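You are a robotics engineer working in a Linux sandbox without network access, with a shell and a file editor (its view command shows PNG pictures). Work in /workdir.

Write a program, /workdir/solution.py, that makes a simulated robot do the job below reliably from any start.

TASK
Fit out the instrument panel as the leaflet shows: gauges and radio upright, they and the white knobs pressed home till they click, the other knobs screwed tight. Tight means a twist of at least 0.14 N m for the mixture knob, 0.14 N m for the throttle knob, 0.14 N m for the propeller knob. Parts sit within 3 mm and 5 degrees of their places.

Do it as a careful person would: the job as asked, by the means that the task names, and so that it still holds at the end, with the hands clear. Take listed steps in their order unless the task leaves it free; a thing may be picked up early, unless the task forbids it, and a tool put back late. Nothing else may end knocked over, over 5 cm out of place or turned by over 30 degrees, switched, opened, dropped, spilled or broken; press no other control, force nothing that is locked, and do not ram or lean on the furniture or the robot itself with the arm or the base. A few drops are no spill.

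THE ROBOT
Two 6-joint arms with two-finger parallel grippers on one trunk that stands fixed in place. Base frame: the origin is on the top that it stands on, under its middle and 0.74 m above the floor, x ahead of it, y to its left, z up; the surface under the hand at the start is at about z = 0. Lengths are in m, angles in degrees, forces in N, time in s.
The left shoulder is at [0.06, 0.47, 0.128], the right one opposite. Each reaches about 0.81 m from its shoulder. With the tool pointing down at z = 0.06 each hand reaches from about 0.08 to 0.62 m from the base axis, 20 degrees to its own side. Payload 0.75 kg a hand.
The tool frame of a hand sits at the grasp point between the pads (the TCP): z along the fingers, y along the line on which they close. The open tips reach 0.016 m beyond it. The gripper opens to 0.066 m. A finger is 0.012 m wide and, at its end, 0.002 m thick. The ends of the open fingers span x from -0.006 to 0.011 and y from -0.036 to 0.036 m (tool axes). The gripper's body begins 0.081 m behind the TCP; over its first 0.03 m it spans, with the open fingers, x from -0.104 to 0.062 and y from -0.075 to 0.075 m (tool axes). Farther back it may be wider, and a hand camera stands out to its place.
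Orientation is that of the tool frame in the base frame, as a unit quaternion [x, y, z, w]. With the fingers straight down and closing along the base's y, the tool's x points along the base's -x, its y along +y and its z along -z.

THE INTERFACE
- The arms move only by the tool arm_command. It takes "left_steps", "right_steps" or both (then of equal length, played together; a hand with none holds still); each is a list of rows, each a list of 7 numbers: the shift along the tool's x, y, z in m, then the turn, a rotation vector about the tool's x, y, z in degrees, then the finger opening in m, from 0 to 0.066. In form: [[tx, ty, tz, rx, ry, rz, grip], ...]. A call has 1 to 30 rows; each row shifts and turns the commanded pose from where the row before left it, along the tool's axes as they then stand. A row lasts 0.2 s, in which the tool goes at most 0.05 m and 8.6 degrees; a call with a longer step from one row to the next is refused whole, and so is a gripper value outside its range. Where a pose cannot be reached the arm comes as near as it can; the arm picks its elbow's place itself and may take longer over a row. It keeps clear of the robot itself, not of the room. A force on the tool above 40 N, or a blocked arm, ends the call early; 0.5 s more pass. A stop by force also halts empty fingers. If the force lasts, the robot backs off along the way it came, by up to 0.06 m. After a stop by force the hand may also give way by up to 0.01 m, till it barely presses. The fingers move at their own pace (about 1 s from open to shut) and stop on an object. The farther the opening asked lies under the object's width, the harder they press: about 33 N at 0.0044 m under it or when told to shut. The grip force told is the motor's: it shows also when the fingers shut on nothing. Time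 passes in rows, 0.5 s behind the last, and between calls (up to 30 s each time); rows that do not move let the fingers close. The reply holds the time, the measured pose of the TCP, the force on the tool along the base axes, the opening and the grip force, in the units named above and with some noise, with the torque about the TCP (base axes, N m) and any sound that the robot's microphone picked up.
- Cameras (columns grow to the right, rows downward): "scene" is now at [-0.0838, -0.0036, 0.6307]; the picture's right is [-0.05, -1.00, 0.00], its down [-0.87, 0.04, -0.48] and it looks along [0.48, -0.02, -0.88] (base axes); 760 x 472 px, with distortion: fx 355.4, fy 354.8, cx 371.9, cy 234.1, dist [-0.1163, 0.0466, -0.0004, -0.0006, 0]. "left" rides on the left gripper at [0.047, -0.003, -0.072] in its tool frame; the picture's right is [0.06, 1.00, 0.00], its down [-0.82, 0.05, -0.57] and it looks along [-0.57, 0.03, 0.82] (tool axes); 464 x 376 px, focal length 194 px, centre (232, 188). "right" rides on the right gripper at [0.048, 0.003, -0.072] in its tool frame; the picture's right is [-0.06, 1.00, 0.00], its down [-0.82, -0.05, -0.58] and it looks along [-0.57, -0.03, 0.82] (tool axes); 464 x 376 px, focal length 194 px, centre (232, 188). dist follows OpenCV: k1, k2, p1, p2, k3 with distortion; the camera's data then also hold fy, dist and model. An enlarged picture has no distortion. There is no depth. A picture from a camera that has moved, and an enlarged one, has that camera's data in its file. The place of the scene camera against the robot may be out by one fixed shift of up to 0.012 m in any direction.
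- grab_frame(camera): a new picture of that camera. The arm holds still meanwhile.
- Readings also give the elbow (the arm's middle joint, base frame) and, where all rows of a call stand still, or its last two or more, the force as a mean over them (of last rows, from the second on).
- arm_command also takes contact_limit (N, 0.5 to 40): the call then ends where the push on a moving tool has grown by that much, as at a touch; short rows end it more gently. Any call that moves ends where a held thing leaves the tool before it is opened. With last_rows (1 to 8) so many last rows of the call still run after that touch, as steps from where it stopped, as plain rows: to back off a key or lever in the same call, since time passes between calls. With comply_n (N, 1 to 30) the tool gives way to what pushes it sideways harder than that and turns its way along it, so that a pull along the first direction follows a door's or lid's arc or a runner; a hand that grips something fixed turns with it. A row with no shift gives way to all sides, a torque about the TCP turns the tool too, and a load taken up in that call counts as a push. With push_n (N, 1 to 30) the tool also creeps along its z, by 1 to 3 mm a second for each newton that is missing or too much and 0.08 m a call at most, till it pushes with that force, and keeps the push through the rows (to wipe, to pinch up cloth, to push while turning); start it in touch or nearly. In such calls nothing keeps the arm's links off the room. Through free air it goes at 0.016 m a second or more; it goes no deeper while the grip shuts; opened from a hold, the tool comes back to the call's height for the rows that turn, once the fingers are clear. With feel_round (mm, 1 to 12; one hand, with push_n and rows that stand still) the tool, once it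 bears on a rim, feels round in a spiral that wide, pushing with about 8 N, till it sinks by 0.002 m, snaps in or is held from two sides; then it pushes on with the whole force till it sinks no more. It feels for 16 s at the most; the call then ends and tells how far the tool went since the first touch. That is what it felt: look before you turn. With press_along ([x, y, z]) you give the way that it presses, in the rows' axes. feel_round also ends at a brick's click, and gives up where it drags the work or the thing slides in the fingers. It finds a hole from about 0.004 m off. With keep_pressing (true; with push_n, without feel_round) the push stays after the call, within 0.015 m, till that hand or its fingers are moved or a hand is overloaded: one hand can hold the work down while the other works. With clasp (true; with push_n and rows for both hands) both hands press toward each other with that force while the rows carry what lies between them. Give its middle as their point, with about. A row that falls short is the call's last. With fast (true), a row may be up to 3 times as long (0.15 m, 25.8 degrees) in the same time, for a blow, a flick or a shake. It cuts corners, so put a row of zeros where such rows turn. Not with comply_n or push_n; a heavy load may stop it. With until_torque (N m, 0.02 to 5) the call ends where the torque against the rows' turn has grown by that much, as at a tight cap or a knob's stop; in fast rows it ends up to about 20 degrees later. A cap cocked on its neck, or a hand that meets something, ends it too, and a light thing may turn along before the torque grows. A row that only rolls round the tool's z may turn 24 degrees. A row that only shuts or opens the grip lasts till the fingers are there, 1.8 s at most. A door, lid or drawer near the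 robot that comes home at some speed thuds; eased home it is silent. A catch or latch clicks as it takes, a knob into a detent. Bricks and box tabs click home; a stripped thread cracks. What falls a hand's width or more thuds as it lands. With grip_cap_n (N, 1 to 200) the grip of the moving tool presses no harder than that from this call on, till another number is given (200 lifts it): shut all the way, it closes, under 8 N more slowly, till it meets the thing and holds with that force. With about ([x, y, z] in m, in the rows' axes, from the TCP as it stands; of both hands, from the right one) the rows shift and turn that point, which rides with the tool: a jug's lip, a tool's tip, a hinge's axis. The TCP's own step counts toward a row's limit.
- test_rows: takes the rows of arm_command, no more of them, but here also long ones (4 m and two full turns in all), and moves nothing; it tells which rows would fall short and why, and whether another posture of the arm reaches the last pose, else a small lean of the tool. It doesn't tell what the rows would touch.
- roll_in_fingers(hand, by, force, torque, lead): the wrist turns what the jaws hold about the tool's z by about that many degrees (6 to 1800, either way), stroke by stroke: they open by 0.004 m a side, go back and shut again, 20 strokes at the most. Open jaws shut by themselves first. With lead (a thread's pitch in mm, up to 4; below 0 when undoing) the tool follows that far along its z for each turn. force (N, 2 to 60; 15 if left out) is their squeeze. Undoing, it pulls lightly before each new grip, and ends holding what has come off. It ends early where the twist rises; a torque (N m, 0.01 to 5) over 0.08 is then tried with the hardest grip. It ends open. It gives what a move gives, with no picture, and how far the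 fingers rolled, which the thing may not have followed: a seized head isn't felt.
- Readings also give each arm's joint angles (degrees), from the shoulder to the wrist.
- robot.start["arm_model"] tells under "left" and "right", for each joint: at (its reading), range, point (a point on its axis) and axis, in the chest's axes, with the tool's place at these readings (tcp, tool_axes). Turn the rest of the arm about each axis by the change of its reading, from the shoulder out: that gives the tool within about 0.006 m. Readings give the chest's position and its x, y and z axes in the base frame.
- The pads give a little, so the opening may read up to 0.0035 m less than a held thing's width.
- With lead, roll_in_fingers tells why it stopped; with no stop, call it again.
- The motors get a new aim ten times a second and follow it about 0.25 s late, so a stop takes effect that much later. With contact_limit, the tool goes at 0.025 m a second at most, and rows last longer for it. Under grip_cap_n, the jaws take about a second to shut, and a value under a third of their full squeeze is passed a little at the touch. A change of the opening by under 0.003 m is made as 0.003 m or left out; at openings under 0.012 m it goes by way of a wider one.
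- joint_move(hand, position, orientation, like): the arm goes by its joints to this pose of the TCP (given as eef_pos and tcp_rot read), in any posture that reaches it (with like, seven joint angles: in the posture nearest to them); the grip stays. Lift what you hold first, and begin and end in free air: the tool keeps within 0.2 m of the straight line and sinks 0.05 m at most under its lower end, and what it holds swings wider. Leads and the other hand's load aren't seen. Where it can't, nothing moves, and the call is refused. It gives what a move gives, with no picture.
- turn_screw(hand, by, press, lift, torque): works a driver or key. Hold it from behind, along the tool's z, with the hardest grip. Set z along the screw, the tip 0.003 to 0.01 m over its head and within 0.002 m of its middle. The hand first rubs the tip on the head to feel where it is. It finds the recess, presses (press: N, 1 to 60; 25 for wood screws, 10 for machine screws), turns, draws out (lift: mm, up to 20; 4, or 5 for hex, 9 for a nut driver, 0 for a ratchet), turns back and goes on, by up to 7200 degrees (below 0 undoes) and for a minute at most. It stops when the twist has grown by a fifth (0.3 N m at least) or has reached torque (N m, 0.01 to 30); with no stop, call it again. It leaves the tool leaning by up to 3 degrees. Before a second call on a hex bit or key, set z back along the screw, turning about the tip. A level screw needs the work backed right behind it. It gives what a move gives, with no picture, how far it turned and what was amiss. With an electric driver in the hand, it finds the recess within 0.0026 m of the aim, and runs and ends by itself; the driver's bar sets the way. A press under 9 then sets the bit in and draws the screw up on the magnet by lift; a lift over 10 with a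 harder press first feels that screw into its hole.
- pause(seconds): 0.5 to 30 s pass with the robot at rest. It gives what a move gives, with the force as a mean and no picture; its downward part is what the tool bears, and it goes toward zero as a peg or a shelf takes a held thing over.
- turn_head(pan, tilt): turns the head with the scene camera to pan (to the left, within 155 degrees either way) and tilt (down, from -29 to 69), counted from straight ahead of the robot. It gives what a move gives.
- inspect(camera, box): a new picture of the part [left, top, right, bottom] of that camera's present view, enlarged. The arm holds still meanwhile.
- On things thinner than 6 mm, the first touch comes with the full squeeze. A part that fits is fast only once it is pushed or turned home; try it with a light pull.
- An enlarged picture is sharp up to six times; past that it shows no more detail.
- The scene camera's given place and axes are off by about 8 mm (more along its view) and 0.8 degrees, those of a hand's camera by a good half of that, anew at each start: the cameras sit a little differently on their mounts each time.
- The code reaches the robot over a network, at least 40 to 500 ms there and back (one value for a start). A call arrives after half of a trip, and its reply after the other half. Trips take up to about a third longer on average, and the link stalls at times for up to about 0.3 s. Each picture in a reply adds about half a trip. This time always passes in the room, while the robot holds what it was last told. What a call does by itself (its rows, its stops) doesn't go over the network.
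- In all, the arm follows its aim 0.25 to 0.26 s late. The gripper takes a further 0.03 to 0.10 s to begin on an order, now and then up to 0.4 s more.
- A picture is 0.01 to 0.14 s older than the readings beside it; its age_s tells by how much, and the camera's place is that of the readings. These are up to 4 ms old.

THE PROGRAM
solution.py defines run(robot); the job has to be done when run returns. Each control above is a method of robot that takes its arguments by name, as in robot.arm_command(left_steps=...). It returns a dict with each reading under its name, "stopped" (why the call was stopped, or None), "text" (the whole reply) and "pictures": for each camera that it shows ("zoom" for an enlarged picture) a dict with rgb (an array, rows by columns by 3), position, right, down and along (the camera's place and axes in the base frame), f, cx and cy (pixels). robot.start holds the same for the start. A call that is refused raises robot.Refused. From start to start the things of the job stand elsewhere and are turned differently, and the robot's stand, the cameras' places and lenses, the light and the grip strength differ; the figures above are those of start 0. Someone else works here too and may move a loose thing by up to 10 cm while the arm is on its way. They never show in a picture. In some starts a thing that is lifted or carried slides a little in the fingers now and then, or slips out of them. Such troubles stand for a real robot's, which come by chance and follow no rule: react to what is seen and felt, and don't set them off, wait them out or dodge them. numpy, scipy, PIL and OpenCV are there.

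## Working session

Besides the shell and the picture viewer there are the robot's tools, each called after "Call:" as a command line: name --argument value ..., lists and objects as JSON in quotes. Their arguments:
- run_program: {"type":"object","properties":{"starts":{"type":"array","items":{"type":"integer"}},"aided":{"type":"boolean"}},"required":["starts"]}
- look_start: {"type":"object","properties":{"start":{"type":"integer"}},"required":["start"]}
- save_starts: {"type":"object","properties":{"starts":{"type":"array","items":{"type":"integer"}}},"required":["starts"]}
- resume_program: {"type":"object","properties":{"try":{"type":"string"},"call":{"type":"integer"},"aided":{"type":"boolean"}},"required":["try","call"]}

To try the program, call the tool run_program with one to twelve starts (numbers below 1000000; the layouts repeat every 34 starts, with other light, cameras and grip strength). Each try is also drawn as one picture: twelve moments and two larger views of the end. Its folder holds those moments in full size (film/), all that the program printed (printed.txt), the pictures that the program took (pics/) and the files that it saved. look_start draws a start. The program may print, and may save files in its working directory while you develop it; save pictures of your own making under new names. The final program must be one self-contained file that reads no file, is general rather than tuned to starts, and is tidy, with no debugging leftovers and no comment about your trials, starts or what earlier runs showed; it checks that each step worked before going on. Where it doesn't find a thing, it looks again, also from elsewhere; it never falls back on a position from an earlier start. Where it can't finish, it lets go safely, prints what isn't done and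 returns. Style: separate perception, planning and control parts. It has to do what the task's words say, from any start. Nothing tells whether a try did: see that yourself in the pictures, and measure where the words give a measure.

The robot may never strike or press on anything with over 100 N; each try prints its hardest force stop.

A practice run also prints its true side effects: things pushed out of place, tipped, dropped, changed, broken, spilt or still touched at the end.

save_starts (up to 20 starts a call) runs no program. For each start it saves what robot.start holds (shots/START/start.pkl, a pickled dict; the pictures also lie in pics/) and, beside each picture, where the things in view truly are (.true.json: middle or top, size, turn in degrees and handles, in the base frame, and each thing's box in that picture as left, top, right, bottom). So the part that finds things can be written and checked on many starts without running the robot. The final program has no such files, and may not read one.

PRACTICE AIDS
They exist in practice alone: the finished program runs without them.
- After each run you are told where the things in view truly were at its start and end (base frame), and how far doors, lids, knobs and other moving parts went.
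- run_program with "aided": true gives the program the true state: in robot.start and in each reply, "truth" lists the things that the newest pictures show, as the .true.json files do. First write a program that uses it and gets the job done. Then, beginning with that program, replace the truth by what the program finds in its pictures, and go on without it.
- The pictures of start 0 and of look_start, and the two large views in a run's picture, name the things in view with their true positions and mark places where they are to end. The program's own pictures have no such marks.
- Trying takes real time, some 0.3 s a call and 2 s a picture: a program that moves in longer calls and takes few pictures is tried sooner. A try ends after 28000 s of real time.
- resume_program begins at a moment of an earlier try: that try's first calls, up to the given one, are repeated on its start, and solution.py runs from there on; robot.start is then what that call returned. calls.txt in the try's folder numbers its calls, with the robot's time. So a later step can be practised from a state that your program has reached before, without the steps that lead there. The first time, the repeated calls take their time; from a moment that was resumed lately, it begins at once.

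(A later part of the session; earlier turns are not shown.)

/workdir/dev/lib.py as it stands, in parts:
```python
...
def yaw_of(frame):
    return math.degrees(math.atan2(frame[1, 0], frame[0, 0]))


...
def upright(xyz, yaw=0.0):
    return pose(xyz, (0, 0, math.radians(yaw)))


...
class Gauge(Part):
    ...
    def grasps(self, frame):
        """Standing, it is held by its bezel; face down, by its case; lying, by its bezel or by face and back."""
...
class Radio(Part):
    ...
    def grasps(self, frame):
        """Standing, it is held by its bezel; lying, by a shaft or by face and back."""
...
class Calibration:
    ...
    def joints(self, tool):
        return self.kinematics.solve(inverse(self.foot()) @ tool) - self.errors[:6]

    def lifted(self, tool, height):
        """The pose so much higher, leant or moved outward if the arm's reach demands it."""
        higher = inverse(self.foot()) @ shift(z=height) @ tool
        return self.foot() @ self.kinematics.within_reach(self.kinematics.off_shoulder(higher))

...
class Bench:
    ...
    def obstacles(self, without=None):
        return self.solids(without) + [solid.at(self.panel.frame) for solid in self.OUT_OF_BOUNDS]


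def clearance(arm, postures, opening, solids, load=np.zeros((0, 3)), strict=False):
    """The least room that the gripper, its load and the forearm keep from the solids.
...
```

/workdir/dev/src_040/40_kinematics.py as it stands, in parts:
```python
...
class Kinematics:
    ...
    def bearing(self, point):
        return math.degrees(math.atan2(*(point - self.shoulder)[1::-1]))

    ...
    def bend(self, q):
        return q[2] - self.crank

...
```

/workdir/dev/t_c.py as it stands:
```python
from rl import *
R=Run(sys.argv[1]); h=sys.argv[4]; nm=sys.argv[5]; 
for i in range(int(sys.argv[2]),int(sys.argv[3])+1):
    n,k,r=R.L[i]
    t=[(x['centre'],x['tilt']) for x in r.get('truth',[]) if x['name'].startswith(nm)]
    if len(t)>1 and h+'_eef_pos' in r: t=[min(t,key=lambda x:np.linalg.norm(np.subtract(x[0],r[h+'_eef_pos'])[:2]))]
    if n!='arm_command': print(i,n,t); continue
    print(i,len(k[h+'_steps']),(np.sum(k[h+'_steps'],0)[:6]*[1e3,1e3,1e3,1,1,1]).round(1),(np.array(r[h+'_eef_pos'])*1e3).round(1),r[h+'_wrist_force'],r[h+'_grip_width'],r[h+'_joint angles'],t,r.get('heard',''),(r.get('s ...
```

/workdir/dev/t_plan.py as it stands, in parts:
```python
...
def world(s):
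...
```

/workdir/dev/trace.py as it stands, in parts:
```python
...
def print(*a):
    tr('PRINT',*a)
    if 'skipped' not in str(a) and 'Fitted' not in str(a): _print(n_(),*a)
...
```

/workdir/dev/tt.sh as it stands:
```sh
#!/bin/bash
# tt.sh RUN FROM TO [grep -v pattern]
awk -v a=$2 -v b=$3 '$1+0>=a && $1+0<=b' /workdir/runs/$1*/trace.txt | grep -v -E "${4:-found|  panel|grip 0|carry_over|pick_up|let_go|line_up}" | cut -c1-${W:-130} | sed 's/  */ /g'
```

Call:
run_program --starts '[148,154]' --aided true

```text
start 148: the program ran to its end; ended at 1000 s after 688 calls; force stops 7, the hardest at 40 N; side effects: none; picture: runs/042_start148/film.png
truly, at the start (base frame, m): airspeed gauge middle [0.338, 0.393, 0.017], turned -141.0 degrees; horizon gauge middle [0.268, 0.29, 0.023], turned 113.0 degrees; altitude gauge middle [0.25, 0.505, 0.02], turned -65.0 degrees; turn gauge middle [0.161, 0.323, 0.018], turned 175.0 degrees; heading gauge middle [0.063, 0.104, 0.021], turned -96.0 degrees; climb gauge middle [0.528, 0.393, 0.015], turned -160.0 degrees; radio module middle [0.403, -0.233, 0.016], turned -128.0 degrees; radio knob middle [0.429, 0.013, 0.007], turned 100.0 degrees; radio knob middle [0.136, -0.22, 0.007], turned 105.0 degrees; mixture knob middle [0.198, -0.363, 0.01], turned -165.0 degrees; throttle knob middle [0.12, -0.279, 0.01], turned 55.0 degrees; propeller knob middle [0.302, -0.194, 0.01], turned -49.0 degrees; leaflet middle [0.653, 0.025, 0.133], turned -84.0 degrees
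truly, at the end (base frame, m): airspeed gauge middle [0.366, 0.168, 0.047], turned -90.0 degrees; horizon gauge middle [0.366, 0.092, 0.041], turned -90.0 degrees; altitude gauge middle [0.366, 0.016, 0.044], turned -90.0 degrees; turn gauge middle [0.288, 0.168, 0.045], turned -90.0 degrees; heading gauge middle [0.288, 0.092, 0.042], turned -90.0 degrees; climb gauge middle [0.288, 0.016, 0.048], turned -90.0 degrees; radio module middle [0.212, 0.092, 0.049], turned -90.0 degrees; radio knob middle [0.429, 0.013, 0.007], turned 100.0 degrees; radio knob middle [0.212, 0.132, 0.07], turned 53.0 degrees; mixture knob middle [0.224, -0.072, 0.084], turned -45.0 degrees; throttle knob middle [0.364, -0.072, 0.084], turned 122.0 degrees; propeller knob middle [0.294, -0.072, 0.084], turned 45.0 degrees
391 Trouble: the left hand has run into something
403 Trouble: the left hand has run into something
419 Trouble: the fingers do not get round the tuning knob
431 Trouble: the left hand has run into something
447 Trouble: the fingers do not get round the tuning knob
459 Trouble: the left hand has run into something
459 Not done: the tuning knob: the left hand has run into something

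start 154: the program ran to its end; ended at 1755 s after 1210 calls; force stops 5, the hardest at 52 N; side effects: none; picture: runs/042_start154/film.png
truly, at the start (base frame, m): airspeed gauge middle [0.407, 0.073, 0.017], turned 55.0 degrees; horizon gauge middle [0.266, 0.184, 0.023], turned 93.0 degrees; altitude gauge middle [0.315, 0.076, 0.02], turned -26.0 degrees; turn gauge middle [0.43, 0.196, 0.018], turned 157.0 degrees; heading gauge middle [0.17, 0.071, 0.021], turned -7.0 degrees; climb gauge middle [0.325, 0.281, 0.015], turned 99.0 degrees; radio module middle [0.069, -0.153, 0.016], turned 89.0 degrees; radio knob middle [0.488, -0.299, 0.007], turned -82.0 degrees; radio knob middle [0.338, -0.56, 0.007], turned -28.0 degrees; mixture knob middle [0.224, -0.472, 0.01], turned 72.0 degrees; throttle knob middle [0.106, -0.268, 0.01], turned 176.0 degrees; propeller knob middle [0.372, -0.462, 0.01], turned 16.0 degrees
truly, at the end (base frame, m): airspeed gauge middle [0.366, -0.032, 0.047], turned -90.0 degrees; horizon gauge middle [0.366, -0.108, 0.041], turned -90.0 degrees; altitude gauge middle [0.366, -0.184, 0.044], turned -90.0 degrees; turn gauge middle [0.288, -0.032, 0.045], turned -90.0 degrees; heading gauge middle [0.288, -0.108, 0.042], turned -90.0 degrees; climb gauge middle [0.288, -0.184, 0.048], turned -90.0 degrees; radio module middle [0.212, -0.108, 0.049], turned -90.0 degrees; radio knob middle [0.212, -0.068, 0.07], turned 19.0 degrees; radio knob middle [0.212, -0.148, 0.07], turned 156.0 degrees; mixture knob middle [0.224, -0.272, 0.084], turned 132.0 degrees; throttle knob middle [0.364, -0.272, 0.084], turned 80.0 degrees; propeller knob middle [0.294, -0.272, 0.084], turned -93.0 degrees
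357 Trouble: the right hand has run into something
695 Trouble: the tuning knob is not where the hand expects it
957 Trouble: the propeller knob has swung in the fingers
```

```bash
cd /workdir/dev; W=170 ./tt.sh 042_start148 378 462 'found'; grep calibrated ../runs/042_start148/trace.txt;  grep calibrated ../runs/042_start154/trace.txt; python3 t_c.py 042_start148 382 395 left "radio knob"
```

```text
 379 travel left (434 12 78.8 y-171 l3.6) [-1.0 0.0 -0.3 -0.0 0.3 0.1]
 380 measure tuning knob 11.7/12.0 (434 12 13.6 y-171 l0.0) moved [0.1 -0.3 -0.7 0.0 -0.0 0.0]
 382 measure tuning knob 11.1/12.0 (434 12 13.5 y-171 l0.1) moved [0.1 0.3 -0.1 0.0 -0.0 -0.0]
 386 settle [5.2 3.2 0.3 0.2 -1.3 -0.3]
 387 ! None stopped in row 3 (left hand): the force on the tool passed its limit at 40 N 
 387 give_up
 388 grip 0.0331 -> 0.0323
 390 grip 0.0331 -> 0.0328
 391 PRINT Trouble: the left hand has run into something
 391 LEG tuning knob left tilt 0 w 0.0191 merit 10 (434 12 13.5 y9 l0.1) -> (216 51 77.0 y20 l0.0) home
 391 pick_up
 392 travel left (434 12 78.0 y9 l3.6) [-1.3 -3.0 -1.7 -0.1 0.1 -0.2]
 393 measure tuning knob 10.6/12.0 (434 12 13.3 y9 l0.1) moved [-0.3 -0.3 -0.2 -0.0 0.0 0.0]
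 395 measure tuning knob 9.5/12.0 (434 12 13.0 y9 l0.0) moved [0.1 0.3 -0.4 -0.0 0.0 0.0]
 399 ! None stopped in row 3 (left hand): the force on the tool passed its limit at 40 N 
 399 give_up
 400 grip 0.0331 -> 0.0326
 402 grip 0.0331 -> 0.0328
 403 PRINT Trouble: the left hand has run into something
 403 LEG tuning knob left tilt 0 w 0.0191 merit 8 (434 12 13.0 y9 l0.0) -> (216 51 77.0 y20 l0.0) home
 403 pick_up
 404 travel left (434 12 77.5 y9 l3.5) [-0.8 0.4 1.8 0.1 -0.2 0.1]
 405 measure tuning knob 10.6/12.0 (433 12 13.5 y9 l0.0) moved [-0.2 -0.2 0.5 0.0 0.0 0.0]
 407 measure tuning knob 8.5/12.0 (434 12 13.1 y9 l0.0) moved [0.2 -0.1 -0.4 0.0 0.0 -0.0]
 411 settle [4.0 3.6 -1.3 0.9 -0.6 0.2]
 414 settle [3.7 2.7 0.3 1.4 -1.3 0.2]
 414 give_up
 416 grip 0.0331 -> 0.0326
 418 grip 0.0331 -> 0.0328
 419 PRINT Trouble: the fingers do not get round the tuning knob
 419 LEG tuning knob left tilt 0 w 0.0191 merit 8 (434 12 13.1 y-171 l0.0) -> (216 51 77.0 y20 l0.0) home
 419 pick_up
 420 travel left (434 12 77.6 y-171 l3.5) [-1.7 -2.9 1.2 -0.8 -0.5 -0.3]
 421 measure tuning knob 11.5/12.0 (434 12 12.9 y-171 l0.1) moved [-0.0 0.4 -0.2 0.0 -0.0 -0.0]
 423 measure tuning knob 10.6/12.0 (434 12 13.2 y-171 l0.1) moved [-0.1 -0.0 0.4 0.0 -0.0 0.0]
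 427 ! None stopped in row 2 (left hand): the force on the tool passed its limit at 40 N 
 427 give_up
 428 grip 0.0331 -> 0.0325
 430 grip 0.0331 -> 0.0328
 431 PRINT Trouble: the left hand has run into something
 431 LEG tuning knob left tilt 0 w 0.0191 merit 8 (434 12 13.2 y9 l0.1) -> (216 51 77.0 y20 l0.0) home
 431 pick_up
 432 travel left (434 12 77.7 y9 l3.4) [0.2 -4.4 -2.3 -0.4 -0.2 0.1]
 433 measure tuning knob 10.5/12.0 (433 12 13.3 y9 l0.1) moved [-0.1 -0.3 0.1 -0.0 -0.0 0.0]
 435 measure tuning knob 8.1/12.0 (433 12 13.4 y9 l0.1) moved [-0.2 0.2 0.1 0.0 -0.0 -0.0]
 439 settle [4.4 2.8 -2.8 0.7 -0.2 -0.0]
 442 settle [3.3 3.9 2.7 1.3 -0.5 0.5]
 442 give_up
 444 grip 0.0331 -> 0.0325
 446 grip 0.0331 -> 0.0328
 447 PRINT Trouble: the fingers do not get round the tuning knob
 447 LEG tuning knob left tilt 0 w 0.0191 merit 8 (433 12 13.4 y-171 l0.1) -> (216 51 77.0 y20 l0.0) home
 447 pick_up
 448 travel left (433 12 77.9 y-171 l3.4) [-1.8 -3.2 0.6 -0.5 -0.2 -0.5]
 449 measure tuning knob 11.6/12.0 (434 12 13.4 y-171 l0.1) moved [0.4 -0.2 0.1 0.0 -0.0 0.0]
 451 measure tuning knob 10.5/12.0 (434 12 13.4 y-171 l0.1) moved [-0.1 0.1 -0.0 0.0 -0.0 0.0]
 455 ! None stopped in row 3 (left hand): the force on the tool passed its limit at 40 N 
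 455 give_up
 456 grip 0.0331 -> 0.0325
 458 grip 0.0331 -> 0.0328
 459 PRINT Trouble: the left hand has run into something
 459 PRINT Not done: the tuning knob: the left hand has run into something
 459 PART mixture knob call 459 t=612 real 539
 459 LEG mixture knob right tilt 0 w 0.0277 merit 31 (202 -363 20.1 y37 l0.0) -> (228 -73 94.0 y157 l0.0) home
 459 pick_up
 460 travel left (270 500 300.0 y0 l0.0) [4.0 -0.2 0.1 0.0 -0.2 -0.0]
 461 travel right (202 -363 84.6 y37 l0.0) [-0.8 -0.1 -1.2 0.4 0.4 -0.2]
 462 measure mixture knob 11.2/12.0 (203 -365 20.7 y37 l0.0) moved [0.5 -1.6 0.6 0.0 -0.0 -0.0]
  17 calibrated left [-1.3  0.2 -0.2  3.3 -0.9 -0.5] [-0.3  1.4  0.2 -2.  -1.1 -2.7 -1.2 -0.6] [0.4 0.1 0.1] res 0.3
  28 calibrated right [-0.1 -0.3  0.   0.6  0.  -3.2] [ 6.3 -2.1 -1.   0.   5.8  1.3  1.5 -1.2] [ 0.7  0.1 -0.1] res 0.2
  17 calibrated left [ 0.4  0.3 -0.2 -1.7  0.6 -2.8] [ 2.5  4.6 -0.2  3.7 -2.3  5.8 -1.1 -1.3] [-0.  -0.1 -0.1] res 0.2
  28 calibrated right [-0.   1.1 -1.5  1.  -0.9  3. ] [ -1.3  -1.   -1.    3.8   2.9  -4.4   2.8 -12.4] [ 0.1 -0.2 -0.2] res 1.3
382 inspect [([0.429, 0.013, 0.007], 0), ([0.212, 0.132, 0.07], 0)]
383 3 [-1.6 -0.2 23.   1.3 -0.7 -0.5] [432.8  11.3  25.2] [1.5, -0.2, 7.5] 0.0328 [52.2, 60.5, 0.0, 29.3, -3.8, 90.0, -119.3] [([0.429, 0.013, 0.007], 0)]  
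384 3 [-3.8 -3.  10.   1.1 -0.6  0.2] [434.7  14.5  20.7] [14.5, -13.7, 12.5] 0.0321 [51.9, 60.4, 0.0, 30.4, -4.1, 89.3, -119.5] [([0.429, 0.013, 0.007], 0)]  
385 3 [-4.7  1.5  2.1  0.3 -0.1  0.5] [435.3  15.   19.1] [19.1, -15.9, 14.1] 0.0322 [51.9, 60.4, 0.0, 30.8, -4.3, 89.0, -119.9] [([0.429, 0.013, 0.007], 0)]  
386 3 [-5.9  0.8  0.4  0.6 -0.3 -0.2] [435.8  15.5  18.6] [23.9, -16.5, 12.6] 0.0315 [51.9, 60.4, 0.0, 31.0, -4.5, 88.9, -119.9] [([0.429, 0.013, 0.007], 0)]  
387 3 [-5.9  2.2 -0.4  0.2 -0.1 -0.3] [436.7  16.8  16.7] [18.0, -22.2, 3.0] 0.0325 [51.9, 60.3, 0.0, 31.5, -4.8, 88.5, -120.0] [([0.429, 0.013, 0.007], 0)]  stopped in row 3 (left hand): the force on the too
388 2 [0. 0. 0. 0. 0. 0.] [436.8  17.1  16.4] [17.0, -20.1, 2.7] 0.0323 [51.8, 60.3, 0.0, 31.6, -4.7, 88.4, -120.0] [([0.429, 0.013, 0.007], 0)]  
389 7 [  14.5    3.5 -140.4   -8.6    5.2   -0.5] [434.8  16.3 140.5] [20.6, -24.4, 3.6] 0.0328 [52.0, 49.7, 0.0, 28.6, -4.8, 93.8, -120.5] [([0.429, 0.013, 0.007], 0)]  
390 2 [0. 0. 0. 0. 0. 0.] [435.2  16.3 142.7] [8.0, -8.8, -2.3] 0.0328 [52.0, 49.3, 0.0, 28.8, -4.8, 93.6, -120.5] [([0.429, 0.013, 0.007], 0)]  
391 joint_move [([0.429, 0.013, 0.007], 0)]
392 28 [ -47.6  -76.5   74.4   -4.3    4.5 -180.4] [429.2   9.4  76.2] [-19.3, 22.8, -3.2] 0.0328 [52.4, 56.4, 0.0, 27.8, -3.2, 93.3, 60.6] [([0.429, 0.013, 0.007], 0)]  
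393 inspect [([0.429, 0.013, 0.007], 0), ([0.212, 0.132, 0.07], 0)]
394 2 [-1.8  4.8 39.6 -2.7  1.  -0.2] [431.8  13.6  37.5] [-5.8, 6.7, 2.4] 0.0328 [52.0, 60.3, 0.0, 27.5, -3.4, 92.6, 60.6] [([0.429, 0.013, 0.007], 0)]  
395 inspect [([0.429, 0.013, 0.007], 0), ([0.212, 0.132, 0.07], 0)]
```

View /workdir/runs/042_start148/film.png

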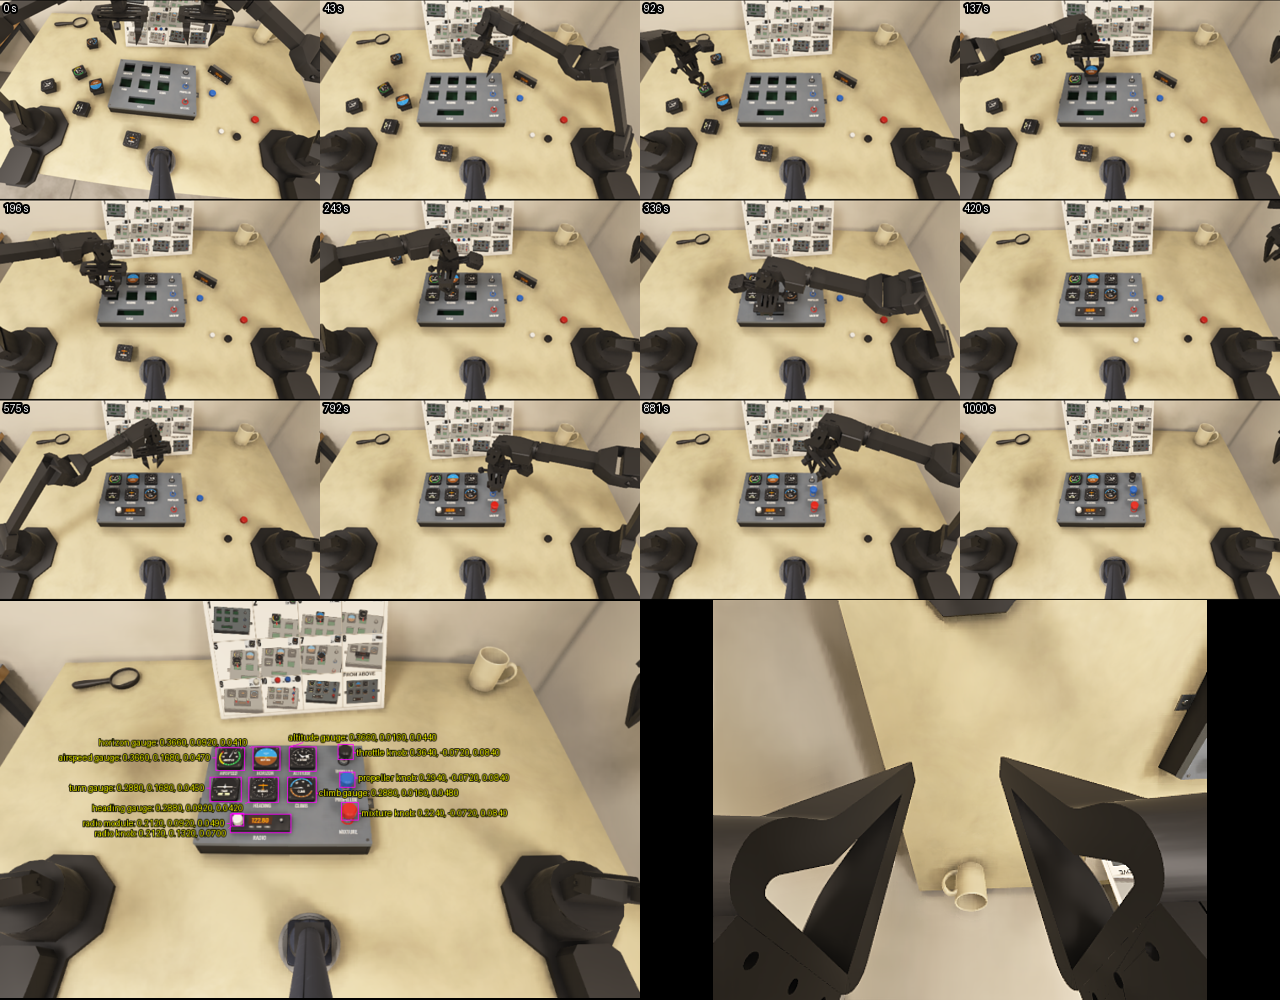

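```bash
cd /workdir/dev; cat > t_hem.py <<'E'
from t_plan import *
arms,B=world(12)
for p in B.parts[:7]: p.frame=B.panel.frame@p.home
print(B.panel.frame[:3,3],yaw_of(B.panel.frame))
p=[p for p in B.parts[7:9] if p.frame is not None and p.frame[0,3]>0.4]
p=p[0] if p else B.parts[8]
if p.frame is None or p.frame[0,3]<0.4: p.frame=upright((0.429,0.013,0))@p.standing
print(p.frame[:3,3])
solids=B.obstacles(p); out=[]
for arm in arms:
    for g in p.grasps(p.frame):
        for spin in range(0,360,5):
            tool=upright(p.frame[:3,3],spin)@g.frame
            qs=[arm.calibration.joints(t) for t in (tool,arm.calibration.lifted(tool,0.06))]
            e=min(map(arm.kinematics.ease,qs))
            if e>1: out.append((round(1000*clearance(arm,qs,g.opening,solids,strict=True),1),arm.hand,g.tilt,spin,round(e,1),round(arm.kinematics.bend(qs[0]))))
for o in sorted(out,reverse=True)[:40]: print(o)
print([ (a.hand,a.kinematics.bearing(p.frame[:3,3])) for a in arms])
E
python3 t_hem.py; cat ../src/40_kinematics.py
```

```text
[0.2908 0.0503 0.051 ] -89.9202499000656
[0.429  0.013  0.0144]
(np.float64(2.5), 'left', 0, 180, np.float64(2.9), 22)
(np.float64(2.5), 'left', 0, 0, np.float64(2.9), 22)
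(np.float64(2.4), 'left', 0, 175, np.float64(2.9), 22)
(np.float64(2.3), 'left', 35, 45, np.float64(3.2), 27)
(np.float64(2.3), 'left', 0, 185, np.float64(2.9), 22)
(np.float64(1.9), 'left', 0, 5, np.float64(2.9), 22)
(np.float64(1.8), 'left', 0, 355, np.float64(2.9), 22)
(np.float64(0.8), 'left', 0, 190, np.float64(2.9), 22)
(np.float64(0.8), 'left', 0, 170, np.float64(2.9), 22)
(np.float64(0.1), 'left', -24, 220, np.float64(2.9), 20)
(np.float64(-0.5), 'right', 42, 310, np.float64(2.9), 23)
(np.float64(-1.2), 'left', 35, 40, np.float64(1.1), 16)
(np.float64(-1.9), 'left', 42, 50, np.float64(9.1), 35)
(np.float64(-2.4), 'left', 42, 55, np.float64(12.8), 42)
(np.float64(-2.8), 'right', 42, 305, np.float64(8.0), 33)
(np.float64(-3.7), 'left', 35, 50, np.float64(9.2), 34)
(np.float64(-4.0), 'right', 35, 310, np.float64(2.9), 21)
(np.float64(-6.1), 'left', 0, 10, np.float64(2.9), 22)
(np.float64(-6.2), 'left', 24, 40, np.float64(2.9), 20)
(np.float64(-6.5), 'left', 0, 350, np.float64(2.9), 22)
(np.float64(-8.4), 'left', 0, 195, np.float64(2.9), 22)
(np.float64(-8.8), 'left', 0, 165, np.float64(2.9), 22)
(np.float64(-9.5), 'left', 42, 45, np.float64(3.5), 25)
(np.float64(-9.9), 'left', -24, 225, np.float64(2.9), 27)
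(np.float64(-13.3), 'left', 42, 60, np.float64(15.9), 48)
(np.float64(-13.6), 'right', 42, 300, np.float64(11.9), 40)
(np.float64(-13.7), 'right', -12, 0, np.float64(2.9), 28)
(np.float64(-13.7), 'left', -12, 0, np.float64(12.7), 41)
(np.float64(-13.8), 'left', 35, 55, np.float64(13.5), 41)
(np.float64(-14.1), 'right', 35, 305, np.float64(6.3), 30)
(np.float64(-15.7), 'left', 24, 45, np.float64(2.9), 27)
(np.float64(-16.5), 'right', 12, 180, np.float64(2.9), 28)
(np.float64(-16.5), 'left', 12, 180, np.float64(12.7), 41)
(np.float64(-17.0), 'right', 24, 310, np.float64(2.5), 17)
(np.float64(-17.0), 'left', 24, 50, np.float64(6.9), 33)
(np.float64(-17.1), 'left', 0, 15, np.float64(2.9), 22)
(np.float64(-17.5), 'left', 0, 345, np.float64(2.9), 22)
(np.float64(-17.7), 'left', -12, 215, np.float64(2.9), 18)
(np.float64(-18.0), 'right', 35, 300, np.float64(11.3), 37)
(np.float64(-18.0), 'left', 35, 60, np.float64(16.6), 46)
[('left', -51.10252082460315), ('right', 52.630332884193336)]
# ======================================================================================
# Planning: kinematics, clearance, paths and grasps
# ======================================================================================

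class Kinematics:
    """The nominal six-joint arm: joint angles (degrees) to the pose as read, and back."""

    JOINTS = [0, 1, 3, 4, 5, 6]

    def __init__(self, start, hand):
        model = start["arm_model"][hand]
        points = np.array(model["point"])
        upper = points[3] - points[1]
        self.sense = np.sign(model["axis"][0][2])
        self.shoulder = points[1] + start["chest position"]
        self.upper = np.linalg.norm(upper)
        self.fore = np.linalg.norm(points[5] - points[3])
        self.tool = np.linalg.norm(model["tcp"] - points[5])
        forward = np.cross(model["axis"][1], Z)
        self.crank = math.degrees(math.atan2(upper @ forward, upper[2])) - model["at"][1]
        self.limits = np.array(model["range"])[self.JOINTS]

    def chain(self, q):
        """Places of the elbow and the wrist, and the pose of the tool."""
        waist = turn(Z, self.sense * q[0])
        elbow = self.shoulder + self.upper * (waist @ turn(Y, q[1] + self.crank))[:3, 2]
        forearm = waist @ turn(Y, q[1] + q[2])
        wrist = elbow + self.fore * forearm[:3, 2]
        tool = forearm @ turn(Z, self.sense * q[3]) @ turn(Y, q[4]) @ turn(Z, self.sense * q[5])
        tool[:3, 3] = wrist + self.tool * tool[:3, 2]
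        return elbow, wrist, tool

    def forward(self, q):
        return self.chain(q)[2]

    def bearing(self, point):
        return math.degrees(math.atan2(*(point - self.shoulder)[1::-1]))

    def solve(self, tool):
        """Elbow-up joint angles for a pose; a pose too far away gives the stretched arm."""
        reach = tool[:3, 3] - self.tool * tool[:3, 2] - self.shoulder
        length, a, b = np.linalg.norm(reach), self.upper, self.fore
        waist = self.bearing(self.shoulder + reach)
        at_shoulder, at_elbow = np.degrees(np.arccos(np.clip(
            [(a * a + length ** 2 - b * b) / (2 * a * length), (a * a + b * b - length ** 2) / (2 * a * b)], -1, 1)))
        shoulder = angle_between(reach, Z) - at_shoulder - self.crank
        elbow = 180 - at_elbow + self.crank
        m = inverse(turn(Z, waist) @ turn(Y, shoulder + elbow)) @ tool
        roll, pitch, twist = np.degrees([math.atan2(m[1, 2], m[0, 2]), math.acos(np.clip(m[2, 2], -1, 1)),
                                         math.atan2(m[2, 1], -m[2, 0])])
        return np.array([self.sense * waist, shoulder, elbow, self.sense * roll, pitch, self.sense * twist])

    def within_reach(self, tool):
        """The pose, leant about the TCP as far as is needed to keep the elbow bent."""
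        outward = tool[:3, 3] - self.shoulder
        length, limit = np.linalg.norm(outward), 0.988 * (self.upper + self.fore)
        allowed = np.clip((length ** 2 + self.tool ** 2 - limit ** 2) / (2 * length * self.tool), -1, 1)
        excess = max(0.0, angle_between(tool[:3, 2], outward) - math.degrees(math.acos(allowed)))
        return swung(tool, turn(unit(np.cross(tool[:3, 2], outward)), excess)[:3, :3] @ tool[:3, 2])

    def off_shoulder(self, tool):
        """The pose, moved outward till the fingertips keep their distance from the shoulder, which is less low down."""
        tips = placed(tool, Hand.both_sides(Hand.FINGER[:4], Hand.OPEN)).reshape(-1, 3)
        least = np.interp(tips[:, 2].min(), (0.008, 0.024), (0.1, 0.132))
        lack = max(0.0, least - np.linalg.norm((tips - self.shoulder)[:, :2], axis=1).min())
        return pose(lack * unit((tool[:3, 3] - self.shoulder) * (1, 1, 0))) @ tool

    def bend(self, q):
        return q[2] - self.crank

    def ease(self, q):
        """Degrees that a posture keeps from the joints' ends and from a stretched elbow or wrist."""
        ends = np.minimum(q - self.limits[:, 0], self.limits[:, 1] - q).min() - 3
        return min(ends, 0.6 * (self.bend(q) - 13), q[4] - 15, 100 - abs(q[3]), 120 - abs(q[0]))

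    def torques(self, q, force):
        """Joint torques (N m) that make the tool exert a force."""
        here = self.forward(q)[:3, 3]
        moves = np.array([self.forward(q + 0.01 * axis)[:3, 3] - here for axis in np.eye(6)])
        return moves @ force / math.radians(0.01)
```

```bash
cd /workdir/dev; cat ../src/45_calibration.py; grep -h calibrated ../runs/0{30,31,32,34,35,37,38,40,42}*/trace.txt | awk '{print $NF}' | sort -n | uniq -c;  grep calibrated ../runs/0{30,31,32,34,35,37,38,40,42}*/trace.txt | awk '$NF>0.55' | cut -c9-; cat rl.py
```

```text
class Calibration:
    """How an arm and its camera truly lie against their readings, learnt from views of the panel and the fingertips.

    The errors are six joint offsets, a shift and a tilt of the arm's foot, and a shift and a turn of the camera.
    """

    MOUNTS = {"left": pose((0.0475, -0.0029, -0.0717), (-0.4903, -0.4609, 1.4595)),
              "right": pose((0.0475, 0.0029, -0.0717), (-0.4691, -0.4980, 1.5745))}
    DOUBT = np.array([2.0] * 6 + [0.012, 0.012, 0.003] + [0.008] * 2 + [0.004, 0.004, 0.006] + [0.007] * 3)
    SCATTER = np.array([0.0003] * 3 + [0.0012] * 3)

    def __init__(self, kinematics, hand):
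        self.kinematics, self.mount = kinematics, self.MOUNTS[hand]
        self.errors = np.zeros(len(self.DOUBT))
        self.panel_views, self.tip_views = [], []

    def foot(self, errors=None):
        errors = self.errors if errors is None else errors
        foot = pose(rotvec=(*errors[9:11], 0))
        foot[:3, 3] = errors[6:9] + self.kinematics.shoulder - foot[:3, :3] @ self.kinematics.shoulder
        return foot

    def tool(self, q, errors=None):
        errors = self.errors if errors is None else errors
        return self.foot(errors) @ self.kinematics.forward(q + errors[:6])

    def camera_on_tool(self, errors=None):
        errors = self.errors if errors is None else errors
        return self.mount @ pose(errors[11:14], errors[14:])

    def joints(self, tool):
        return self.kinematics.solve(inverse(self.foot()) @ tool) - self.errors[:6]

    def lifted(self, tool, height):
        """The pose so much higher, leant or moved outward if the arm's reach demands it."""
        higher = inverse(self.foot()) @ shift(z=height) @ tool
        return self.foot() @ self.kinematics.within_reach(self.kinematics.off_shoulder(higher))

    def weighed(self, sight, fit):
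        """A fitted pose in the camera's frame, and the weight that its miss deserves."""
        doubt = np.linalg.inv(fit.information + np.eye(6)) + np.diag(self.SCATTER ** 2)
        return inverse(sight.frame) @ fit.frame, np.linalg.cholesky(np.linalg.inv(doubt)).T

    def see_tips(self, sight, opening):
        """Measure the fingertips in a picture, starting from where the views of the panel put the camera."""
        sight.frame, sight.clear[:] = self.camera_on_tool(), 1
        fits = [fit_pose([sight], shift(z=z), [Hand.tips(opening)], (0.004, 0.002, 0.001), (0.003,) * 3 + (1,) * 3)
                for z in (0, 0.003, -0.003)]
        self.tip_views.append(self.weighed(sight, max(fits, key=lambda fit: fit.agreeing)))

    def learn(self, panel_frame):
        def misses(errors):
            camera = self.camera_on_tool(errors)
            panel = [weight @ six(inverse(self.tool(q, errors) @ camera @ seen) @ panel_frame)
                     for q, seen, weight in self.panel_views]
            tips = [weight @ six(inverse(camera @ seen)) for seen, weight in self.tip_views]
            return np.concatenate(panel + tips + [errors / self.DOUBT])

        self.errors = least_squares(misses, self.errors, x_scale=self.DOUBT, loss="soft_l1", f_scale=3).x
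      9 0.1
     52 0.2
     40 0.3
     18 0.4
      1 0.5
      1 0.7
      1 0.8
      1 1.1
      1 1.2
      1 1.3
      1 2.4
031_start67/trace.txt:  36 calibrated right [ 0.7 -0.5  0.1  0.5 -0.4 -2. ] [-2.4  6.4  1.7 -6.7  6.5 -3.6  4.3 -0.3] [ 0.3 -0.4  0. ] res 0.8
034_start117/trace.txt:  74 calibrated right [-0.4  0.  -0.4  1.9  0.8 -2.3] [ 4.3 -0.2 -1.2 -2.3  2.4 -0.6 -5.3  7.3] [-0.5 -0.3  0.3] res 1.1
035_start131/trace.txt:  25 calibrated left [-0.3 -0.8 -0.6 -1.4 -1.6  1.3] [-9.5 -5.5 -2.1 14.8  9.8 -0.4 -6.4 -5.6] [ 0.2  0.1 -0.2] res 2.4
035_start131/trace.txt:  36 calibrated right [-0.1 -0.1  0.   2.2 -2.4  0.5] [  2.1  -7.9   1.4 -13.8  -5.2  -0.6  -3.4   1.1] [-0.7  0.1  0.4] res 1.2
038_start179/trace.txt:  28 calibrated right [ 0.7  0.4 -0.3 -1.3  2.3  2.2] [ 5.7  5.  -2.1 -3.1 -5.9 -2.1  0.3  1.6] [-0.1  0.3  0.3] res 0.7
042_start154/trace.txt:  28 calibrated right [-0.   1.1 -1.5  1.  -0.9  3. ] [ -1.3  -1.   -1.    3.8   2.9  -4.4   2.8 -12.4] [ 0.1 -0.2 -0.2] res 1.3
# run loader: R=Run('010_start0'); R.pic(call) -> picture dict ; R.sight(call)
from common import load,mont,pickle,glob,os,sys
from lib import *
import __main__, lib
for _n in ("Solid","Fit","Grasp"): setattr(__main__,_n,getattr(lib,_n))
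np.set_printoptions(precision=4,suppress=True,linewidth=180)
def mm(T): v=six(T); return np.r_[v[:3]*1000,np.degrees(v[3:])].round(2)
def ex(text): return [l for l in text.split('\n') if not l.startswith(('left_','right_','chest','head pan','left joints','right joints'))]
class Run:
    def __init__(s,name):
        s.dir=glob.glob(f'/workdir/runs/{name}*')[0]; s.L=pickle.load(open(s.dir+'/log.pkl','rb'))
        fs=[f[:-4] for f in sorted(glob.glob(s.dir+'/pics/*.png'),key=lambda f:int(os.path.basename(f).split('_')[0]))]
        calls=[i for i,(n,k,d) in enumerate(s.L) if i and d['pictures']]; fs=fs[len(fs)-len(calls):]
        s.files=dict(zip(calls,fs)); s.S={d['call']:d for d in pickle.load(open(s.dir+'/sights.pkl','rb'))}
    def pic(s,c): return load(s.files[c])
    def img(s,c): return cv2.imread(s.files[c]+'.png')
    def sight(s,c,mask=True):
        d=s.S[c]; return Sight(s.pic(c),d['frame'],[placed(d['tool'],p) for p in Hand.fingers(d['opening'])] if mask and 'tool' in d else ())
    def show(s,calls,cols=4,scale=1,path='/workdir/tmp/m.png'):
        ims=[]
        for c in calls:
            c=min(s.files,key=lambda k:abs(k-c)); i=s.img(c)
            if i.shape[1]>500: i=cv2.resize(i,(604,376),interpolation=cv2.INTER_AREA)[:,70:534].copy()
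            cv2.putText(i,str(c),(4,18),0,0.6,(255,0,255),2); ims.append(i)
        mont(ims,cols,path,scale)
def draw(sight,solids,crop=None,size=300,col=(0,255,0),img=None):
    im=np.ascontiguousarray(sight.rgb[...,::-1].astype(np.uint8)) if img is None else img
    im=(im*(0.7+0.3*sight.clear[...,None])).astype(np.uint8)
    px=sight.project(np.concatenate([s.corners() for s in solids]) if crop is None else crop); c=(px.min(0)+px.max(0))/2; r=(px.max(0)-px.min(0)).max()*0.7; k=size/2/r
    M=np.array([[k,0,size/2-k*c[0]],[0,k,size/2-k*c[1]]]); im=cv2.warpAffine(im,M,(size,size),flags=cv2.INTER_CUBIC)
    for s in solids:
        p=sight.project(s.corners())@M[:,:2].T+M[:,2]; cv2.polylines(im,[cv2.convexHull((p*16).astype(np.int32))],True,col,1,cv2.LINE_AA,4)
    return im
if __name__=='__main__':
    R=Run(sys.argv[1]); a=sys.argv[2:]
    if len(a)==1 and '-' in a[0]: lo,hi=map(int,a[0].split('-')); calls=[c for c in R.files if lo<=c<=hi]
    else: calls=list(map(int,a))
    n=len(calls); R.show(calls,min(n,4 if n<=12 else 6),0.85 if n<=8 else 0.7 if n<=12 else 0.55)
```

```bash
cd /workdir/dev; cat ../src/20_sight.py
```

```text
# ======================================================================================
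# Perception: pictures, printed artwork, outlines and pose fitting
# ======================================================================================

def camera_pose(picture):
    """The camera's pose as the robot reads it."""
    frame = pose(picture["position"])
    frame[:3, :3] = Rotation.from_matrix(np.c_[picture["right"], picture["down"], picture["along"]]).as_matrix()
    return frame


class Sight:
    """A picture and the pose of its camera in the world."""

    def __init__(self, picture, frame, blinds=()):
        self.rgb = np.asarray(picture["rgb"], np.float32)
        self.size = np.array(self.rgb.shape[1::-1])
        self.frame = frame
        self.focal = np.array([picture["f"], picture.get("fy", picture["f"])])
        self.centre = np.array([picture["cx"], picture["cy"]]) - 0.5
        self.lens = picture.get("dist", (0, 0, 0, 0))[:4]
        self.light = np.percentile(self.rgb[::4, ::4, 1], 90).clip(100, 200) / 200
        self.likenesses = {}
        self.blinds = blinds
        self.clear = np.ones(self.rgb.shape[:2], np.float32)
        self.hide([])

    def project(self, points):
        """Pixels of world points; points behind the camera land far outside the picture."""
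        local = placed(inverse(self.frame), points)
        flat = np.clip(local[..., :2] / np.maximum(local[..., 2:], 1e-4), -50, 50)
        x, y = flat[..., 0], flat[..., 1]
        k1, k2, p1, p2 = self.lens
        r2 = np.minimum(x * x + y * y, 3)
        radial = 1 + k1 * r2 + k2 * r2 * r2
        bent = np.stack([x * radial + 2 * p1 * x * y + p2 * (r2 + 2 * x * x),
                         y * radial + 2 * p2 * x * y + p1 * (r2 + 2 * y * y)], -1)
        return self.centre + self.focal * bent

    def read(self, image, pixels, border=cv2.BORDER_REPLICATE):
        """Values of an image of this view at a grid or a list of pixels."""
        grid = np.asarray(pixels, np.float32)
        values = cv2.remap(image, grid.reshape(-1, grid.shape[-2], 2), None, cv2.INTER_LINEAR, borderMode=border)
        return values.reshape(grid.shape[:-1] + image.shape[2:])

    def shows(self, pixels):
        return self.read(self.clear, pixels, cv2.BORDER_CONSTANT) > 0.99

    def hide(self, solids, margin=0.002):
        """Leave out what the picture shows of these solids and of the robot."""
        self.clear[:] = 1
        for corners in [*self.blinds, *(solid.corners(margin) for solid in solids)]:
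            depths = placed(inverse(self.frame), corners)[:, 2] - 0.01
            ahead = depths > 0
            if ahead.any():
                part = (depths[ahead, None] / (depths[ahead, None] - depths[~ahead]))[..., None]
                cuts = corners[ahead, None] * (1 - part) + corners[~ahead] * part
                pixels = self.project(np.r_[corners[ahead], cuts.reshape(-1, 3)])
                cv2.fillConvexPoly(self.clear, cv2.convexHull(np.round(pixels).astype(np.int32)), 0.0)

    def footprint(self, frame):
        """Pixels per metre along a frame's x and y, as a 2 x 2 matrix."""
        pixels = self.project(placed(frame, [(0, 0, 0), (0.001, 0, 0), (0, 0.001, 0)]))
        return (pixels[1:] - pixels[0]).T / 0.001

    def flattened(self, frame, columns, rows, pitch, image=None):
        """The frame's xy plane seen square on, and the picture's pixels for it."""
        pixels = self.project(placed(frame, lattice(columns, rows, pitch)))
        return self.read(self.rgb if image is None else image, pixels), pixels


def enlarged(robot, camera, whole, points):
    """An enlarged picture of world points, given the camera's whole view."""
    pixels = whole.project(points)
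    low = np.clip(pixels.min(0), 0, whole.size - 40)
    high = np.clip(pixels.max(0), low + 40, whole.size)
    return robot.inspect(camera=camera, box=[int(value) for value in (*low, *high)])["pictures"]["zoom"]


def lattice(columns, rows, pitch):
    """Points of a picture that lies centred on the xy plane, y up."""
    xs, ys = (np.arange(columns) - (columns - 1) / 2) * pitch, ((rows - 1) / 2 - np.arange(rows)) * pitch
    return np.stack(np.broadcast_arrays(xs[None], ys[:, None], 0.0), -1)


class Artwork:
    """A printed patch of the sheet."""

    PITCH = 1 / 3000
    sheet = None

    def __init__(self, left, top, width, height):
        self.cut = np.s_[top:top + height, left:left + width]
        self.tiles = {}

    @property
    def image(self):
        if Artwork.sheet is None:
            coded = np.frombuffer(base64.b64decode(SHEET), np.uint8)
            Artwork.sheet = cv2.imdecode(coded, cv2.IMREAD_COLOR)[..., ::-1].astype(np.float32)
        return Artwork.sheet[self.cut]

    def tile(self, x, y, width, height, pitch, yaw=0.0):
        """Part of the artwork as a camera with that pitch on it would show it."""
        key = (x, y, width, height, pitch, yaw)
        if key not in self.tiles:
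            soft = cv2.GaussianBlur(self.image, (0, 0), 0.55 * pitch / self.PITCH, borderType=cv2.BORDER_REPLICATE)
            points = placed(upright((x, y, 0), -yaw), lattice(round(width / pitch), round(height / pitch), pitch))
            pixels = points[..., :2] * (1, -1) / self.PITCH + (np.array(soft.shape[1::-1]) - 1) / 2
            self.tiles[key] = cv2.remap(soft, pixels.astype(np.float32), None, cv2.INTER_LINEAR,
                                        borderMode=cv2.BORDER_REPLICATE)
        return self.tiles[key]


def peak_offset(before, at, after):
    """Where the parabola through three neighbouring values peaks."""
    bend = before - 2 * at + after
    return np.clip(0.5 * (before - after) / np.minimum(bend, -1e-6), -1, 1)


class Print:
    """Artwork at a place on a thing, measured tile by tile. A mark is (point, pixel, weight)."""

    WORTH = 1.0

    def __init__(self, artwork, centre, tiles):
        self.artwork, self.centre, self.tiles = artwork, np.array(centre, float), tiles

    def marks(self, sight, frame, reach):
        results = [self.match(sight, frame, tile, reach) for tile in self.tiles]
        return [result for result in results if result], sum(result is not None for result in results)

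    def match(self, sight, frame, tile, reach):
        """A mark; False where the tile is in view but not there; None where it cannot be judged."""
        x, y, width, height = tile
        point = self.centre + (x, y, 0)
        spot = frame @ pose(point)
        rim = placed(spot, [(u * width / 2, v * height / 2, 0) for u, v in ((0, 0), (1, 0), (-1, 0), (0, 1), (0, -1))])
        facing = angle_between(sight.frame[:3, 3] - spot[:3, 3], spot[:3, 2])
        if facing > 72 or not sight.shows(sight.project(rim)).all():
            return None
        scale = sight.footprint(spot)
        grain = abs(np.linalg.det(scale)) ** -0.5
        pitch = Artwork.PITCH * 2 ** (max(0, math.floor(2 * math.log2(grain / Artwork.PITCH))) / 2)
        if min(width, height) < 5 * pitch:
            return None
        pattern = self.artwork.tile(x, y, width, height, pitch)
        if pattern.std((0, 1)).max() < 12:
            return None
        margin = max(2, math.ceil(reach / pitch)) + 1
        seen, _ = sight.flattened(spot, pattern.shape[1] + 2 * margin, pattern.shape[0] + 2 * margin, pitch)
        scores = cv2.matchTemplate(seen, pattern, cv2.TM_CCOEFF_NORMED)
        _, score, _, (column, row) = cv2.minMaxLoc(scores[1:-1, 1:-1])
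        if score < 0.7:
            return False
        found = np.array([column + 1 + peak_offset(*scores[row + 1, column:column + 3]) - margin,
                          margin - row - 1 - peak_offset(*scores[row:row + 3, column + 1]), 0]) * pitch
        down, right = np.gradient(pattern, axis=(0, 1))
        slopes = np.c_[right.ravel(), -down.ravel()]
        strengths, axes = np.linalg.eigh(slopes.T @ slopes)
        sharpness = axes * np.sqrt(2 * np.maximum(strengths, 0) / strengths.sum()) @ axes.T
        return point, sight.project(placed(spot, found)), sharpness @ np.linalg.inv(scale) / (0.2 * max(pitch, grain))


class Edges:
    """Edges of a thing, found where its mix of colours drops away outward; with no mix, wherever the colour changes.

    Edges that the camera sees before or behind another solid of the same thing are left out.
    """

    WORTH = 0.1

    def __init__(self, mix, contrast, segments, other=None):
        self.mix, self.contrast, self.segments, self.other = mix, contrast, np.array(segments, float), other

    def border(self, sight, frame):
        """The edges as pairs of ends, running clockwise round the thing in the picture."""
        return self.segments

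    def stations(self, sight, frame):
        """Points spread evenly along the edges, and the edges' direction in the picture there."""
        ends = self.border(sight, frame)
        pixels = sight.project(placed(frame, ends))
        lengths = np.linalg.norm(pixels[:, 1] - pixels[:, 0], axis=1).clip(1e-3, 2000)
        passed = np.r_[0, np.cumsum(lengths)]
        stations = np.linspace(0, passed[-1], int(np.clip(passed[-1] / 3, 12, 120)), endpoint=False) + 1e-4
        index = np.searchsorted(passed, stations) - 1
        part = ((stations - passed[index]) / lengths[index])[:, None]
        return (ends[index, 0] * (1 - part) + ends[index, 1] * part,
                (pixels[index, 1] - pixels[index, 0]) / lengths[index, None])

    def marks(self, sight, frame, reach):
        points, along = self.stations(sight, frame)
        centres, outward = sight.project(placed(frame, points)), along[:, ::-1] * (1, -1)
        visible = sight.shows(centres[:, None] + np.array([-2, 2])[:, None] * outward[:, None]).all(1)
        rays = points - placed(inverse(frame), sight.frame[:3, 3])
        ranges = np.linalg.norm(rays, axis=1, keepdims=True)
        if self.other:
            passing = points + rays / ranges * np.linspace(-0.06, 0.06, 41)[:, None, None]
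            visible &= self.other.distance(passing).min(0) > 0.001
        if not visible.any():
            return [], 0
        points, along, centres, outward = (values[visible] for values in (points, along, centres, outward))
        scale = sight.focal[0] / ranges.mean()
        span = max(2.0, reach * scale)
        steps = np.arange(-math.ceil(span) - 3, span + 3.01, 0.5)
        probes = centres[:, None] + steps[:, None] * outward[:, None]
        profile = sum(sight.read(sight.rgb, probes + side * along[:, None]) for side in (-1, 0, 1)) / 3
        change = (profile[:, :-6] - profile[:, 6:]) / (self.contrast * sight.light)
        drop = np.linalg.norm(change, axis=2) if self.mix is None else change @ self.mix
        steps = steps[3:-3]
        expected = outward @ self.common_shift(drop, steps, outward, span)
        near = np.abs(steps[1:-1] - expected[:, None]) <= max(1.5, 0.4 * span)
        best = np.where(near, drop[:, 1:-1], -np.inf).argmax(1) + 1
        before, at, after = (drop[np.arange(len(drop)), best + k] for k in (-1, 0, 1))
        found = centres + (steps[best] + 0.5 * peak_offset(before, at, after))[:, None] * outward
        good = np.flatnonzero(at >= np.maximum(np.maximum(before, after) - 0.03, 1))
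        blur = max(0.35, 0.00012 * scale)
        return [(points[i], found[i], np.outer(outward[i], outward[i]) / blur) for i in good], len(points)

    @staticmethod
    def common_shift(drop, steps, outward, span):
        """The shift in the picture that lays most of the edges on a drop."""
        shifts = lattice(41, 41, span / 20).reshape(-1, 3)[:, :2]
        shifts = shifts[np.linalg.norm(shifts, axis=1) <= span]
        columns = np.round((shifts @ outward.T - steps[0]) / 0.5).astype(int)
        strengths = np.maximum(drop, 0)[np.arange(len(drop)), columns]
        scores = (strengths / (strengths + 2)).mean(1) * (1 - 0.15 * (shifts ** 2).sum(1) / span ** 2)
        return shifts[scores.argmax()]


class Outline(Edges):
    """The silhouette of a convex body, given by its corners, and those of some smaller bodies within it."""

    def __init__(self, mix, contrast, corners, other=None, inner=()):
        super().__init__(mix, contrast, corners, other)
        self.bodies = [self.segments, *inner]

    def border(self, sight, frame):
        rims = [body[cv2.convexHull(sight.project(placed(frame, body)).astype(np.float32), returnPoints=False).ravel()]
                for body in self.bodies]
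        return np.concatenate([np.stack([rim, np.roll(rim, -1, 0)], 1) for rim in rims])


class Disc(Outline):
    """A bright round end that faces along z; it counts only where it is seen from the front."""

    def __init__(self, rim):
        super().__init__(np.ones(3) / 3, 20, rim)

    def marks(self, sight, frame, reach):
        facing = angle_between(sight.frame[:3, 3] - placed(frame, self.segments[0]), frame[:3, 2])
        return super().marks(sight, frame, reach) if facing < 55 else ([], 0)


@dataclass
class Fit:
    """A measured pose, the worth of the marks in view and of those that agree, and how well they pin it down."""
    frame: np.ndarray
    agreeing: float
    in_view: float
    information: np.ndarray

    @property
    def share(self):
        return self.agreeing / max(self.in_view, 1)

    def merit(self, expected):
        """How much speaks for the pose, given the one that was expected."""
        turned, leant = gap(self.frame, expected)[1], angle_between(self.frame[:3, 2], expected[:3, 2])
        return (self.agreeing - turned / 50) * self.share / (1 + min(leant, 40) / 40)


def fit_pose(sights, frame, features, reaches, spread):
    """Refine a pose on its features. spread is the doubt about it: metres and degrees along its own axes."""
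    spread = np.r_[spread[:3], np.radians(spread[3:])]
    change, agreeing, in_view, information = np.zeros(6), 0, 0, np.zeros((6, 6))
    for reach in reaches:
        groups, worths, in_view = [], [], 0
        for sight, feature in itertools.product(sights, features):
            marks, count = feature.marks(sight, frame @ pose(change[:3], change[3:]), reach)
            in_view += count * feature.WORTH
            if marks:
                groups.append((sight, *map(np.array, zip(*marks))))
                worths += [feature.WORTH] * len(marks)
        if not groups:
            return Fit(frame, 0, in_view, np.zeros((6, 6)))

        def misses(values):
            moved = frame @ pose(values[:3], values[3:])
            return np.concatenate([np.einsum("nij,nj->ni", weights, sight.project(placed(moved, points)) - pixels)
                                   for sight, points, pixels, weights in groups])

        # Marks that were sought far and wide are taken less exactly.
        exactness = min(1.0, (0.001 / reach) ** 0.5)
        for softness in (30, 10, 4, 2, 2, 2):
            miss = misses(change)
            outlying = 1 + (miss ** 2).sum(1, keepdims=True) * (exactness / softness) ** 2
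            trust = exactness * np.sqrt(np.array(worths)[:, None] / outlying)
            slopes = np.array([((misses(change + 1e-5 * axis) - miss) * trust).ravel() / 1e-5 for axis in np.eye(6)])
            information = slopes @ slopes.T
            pull = slopes @ (miss * trust).ravel() + change / spread ** 2
            change = change - np.linalg.solve(information + np.diag(spread ** -2.0), pull)
        agreeing = np.dot(worths, np.linalg.norm(misses(change), axis=1) < 4)
    return Fit(frame @ pose(change[:3], change[3:]), agreeing, in_view, information)
```

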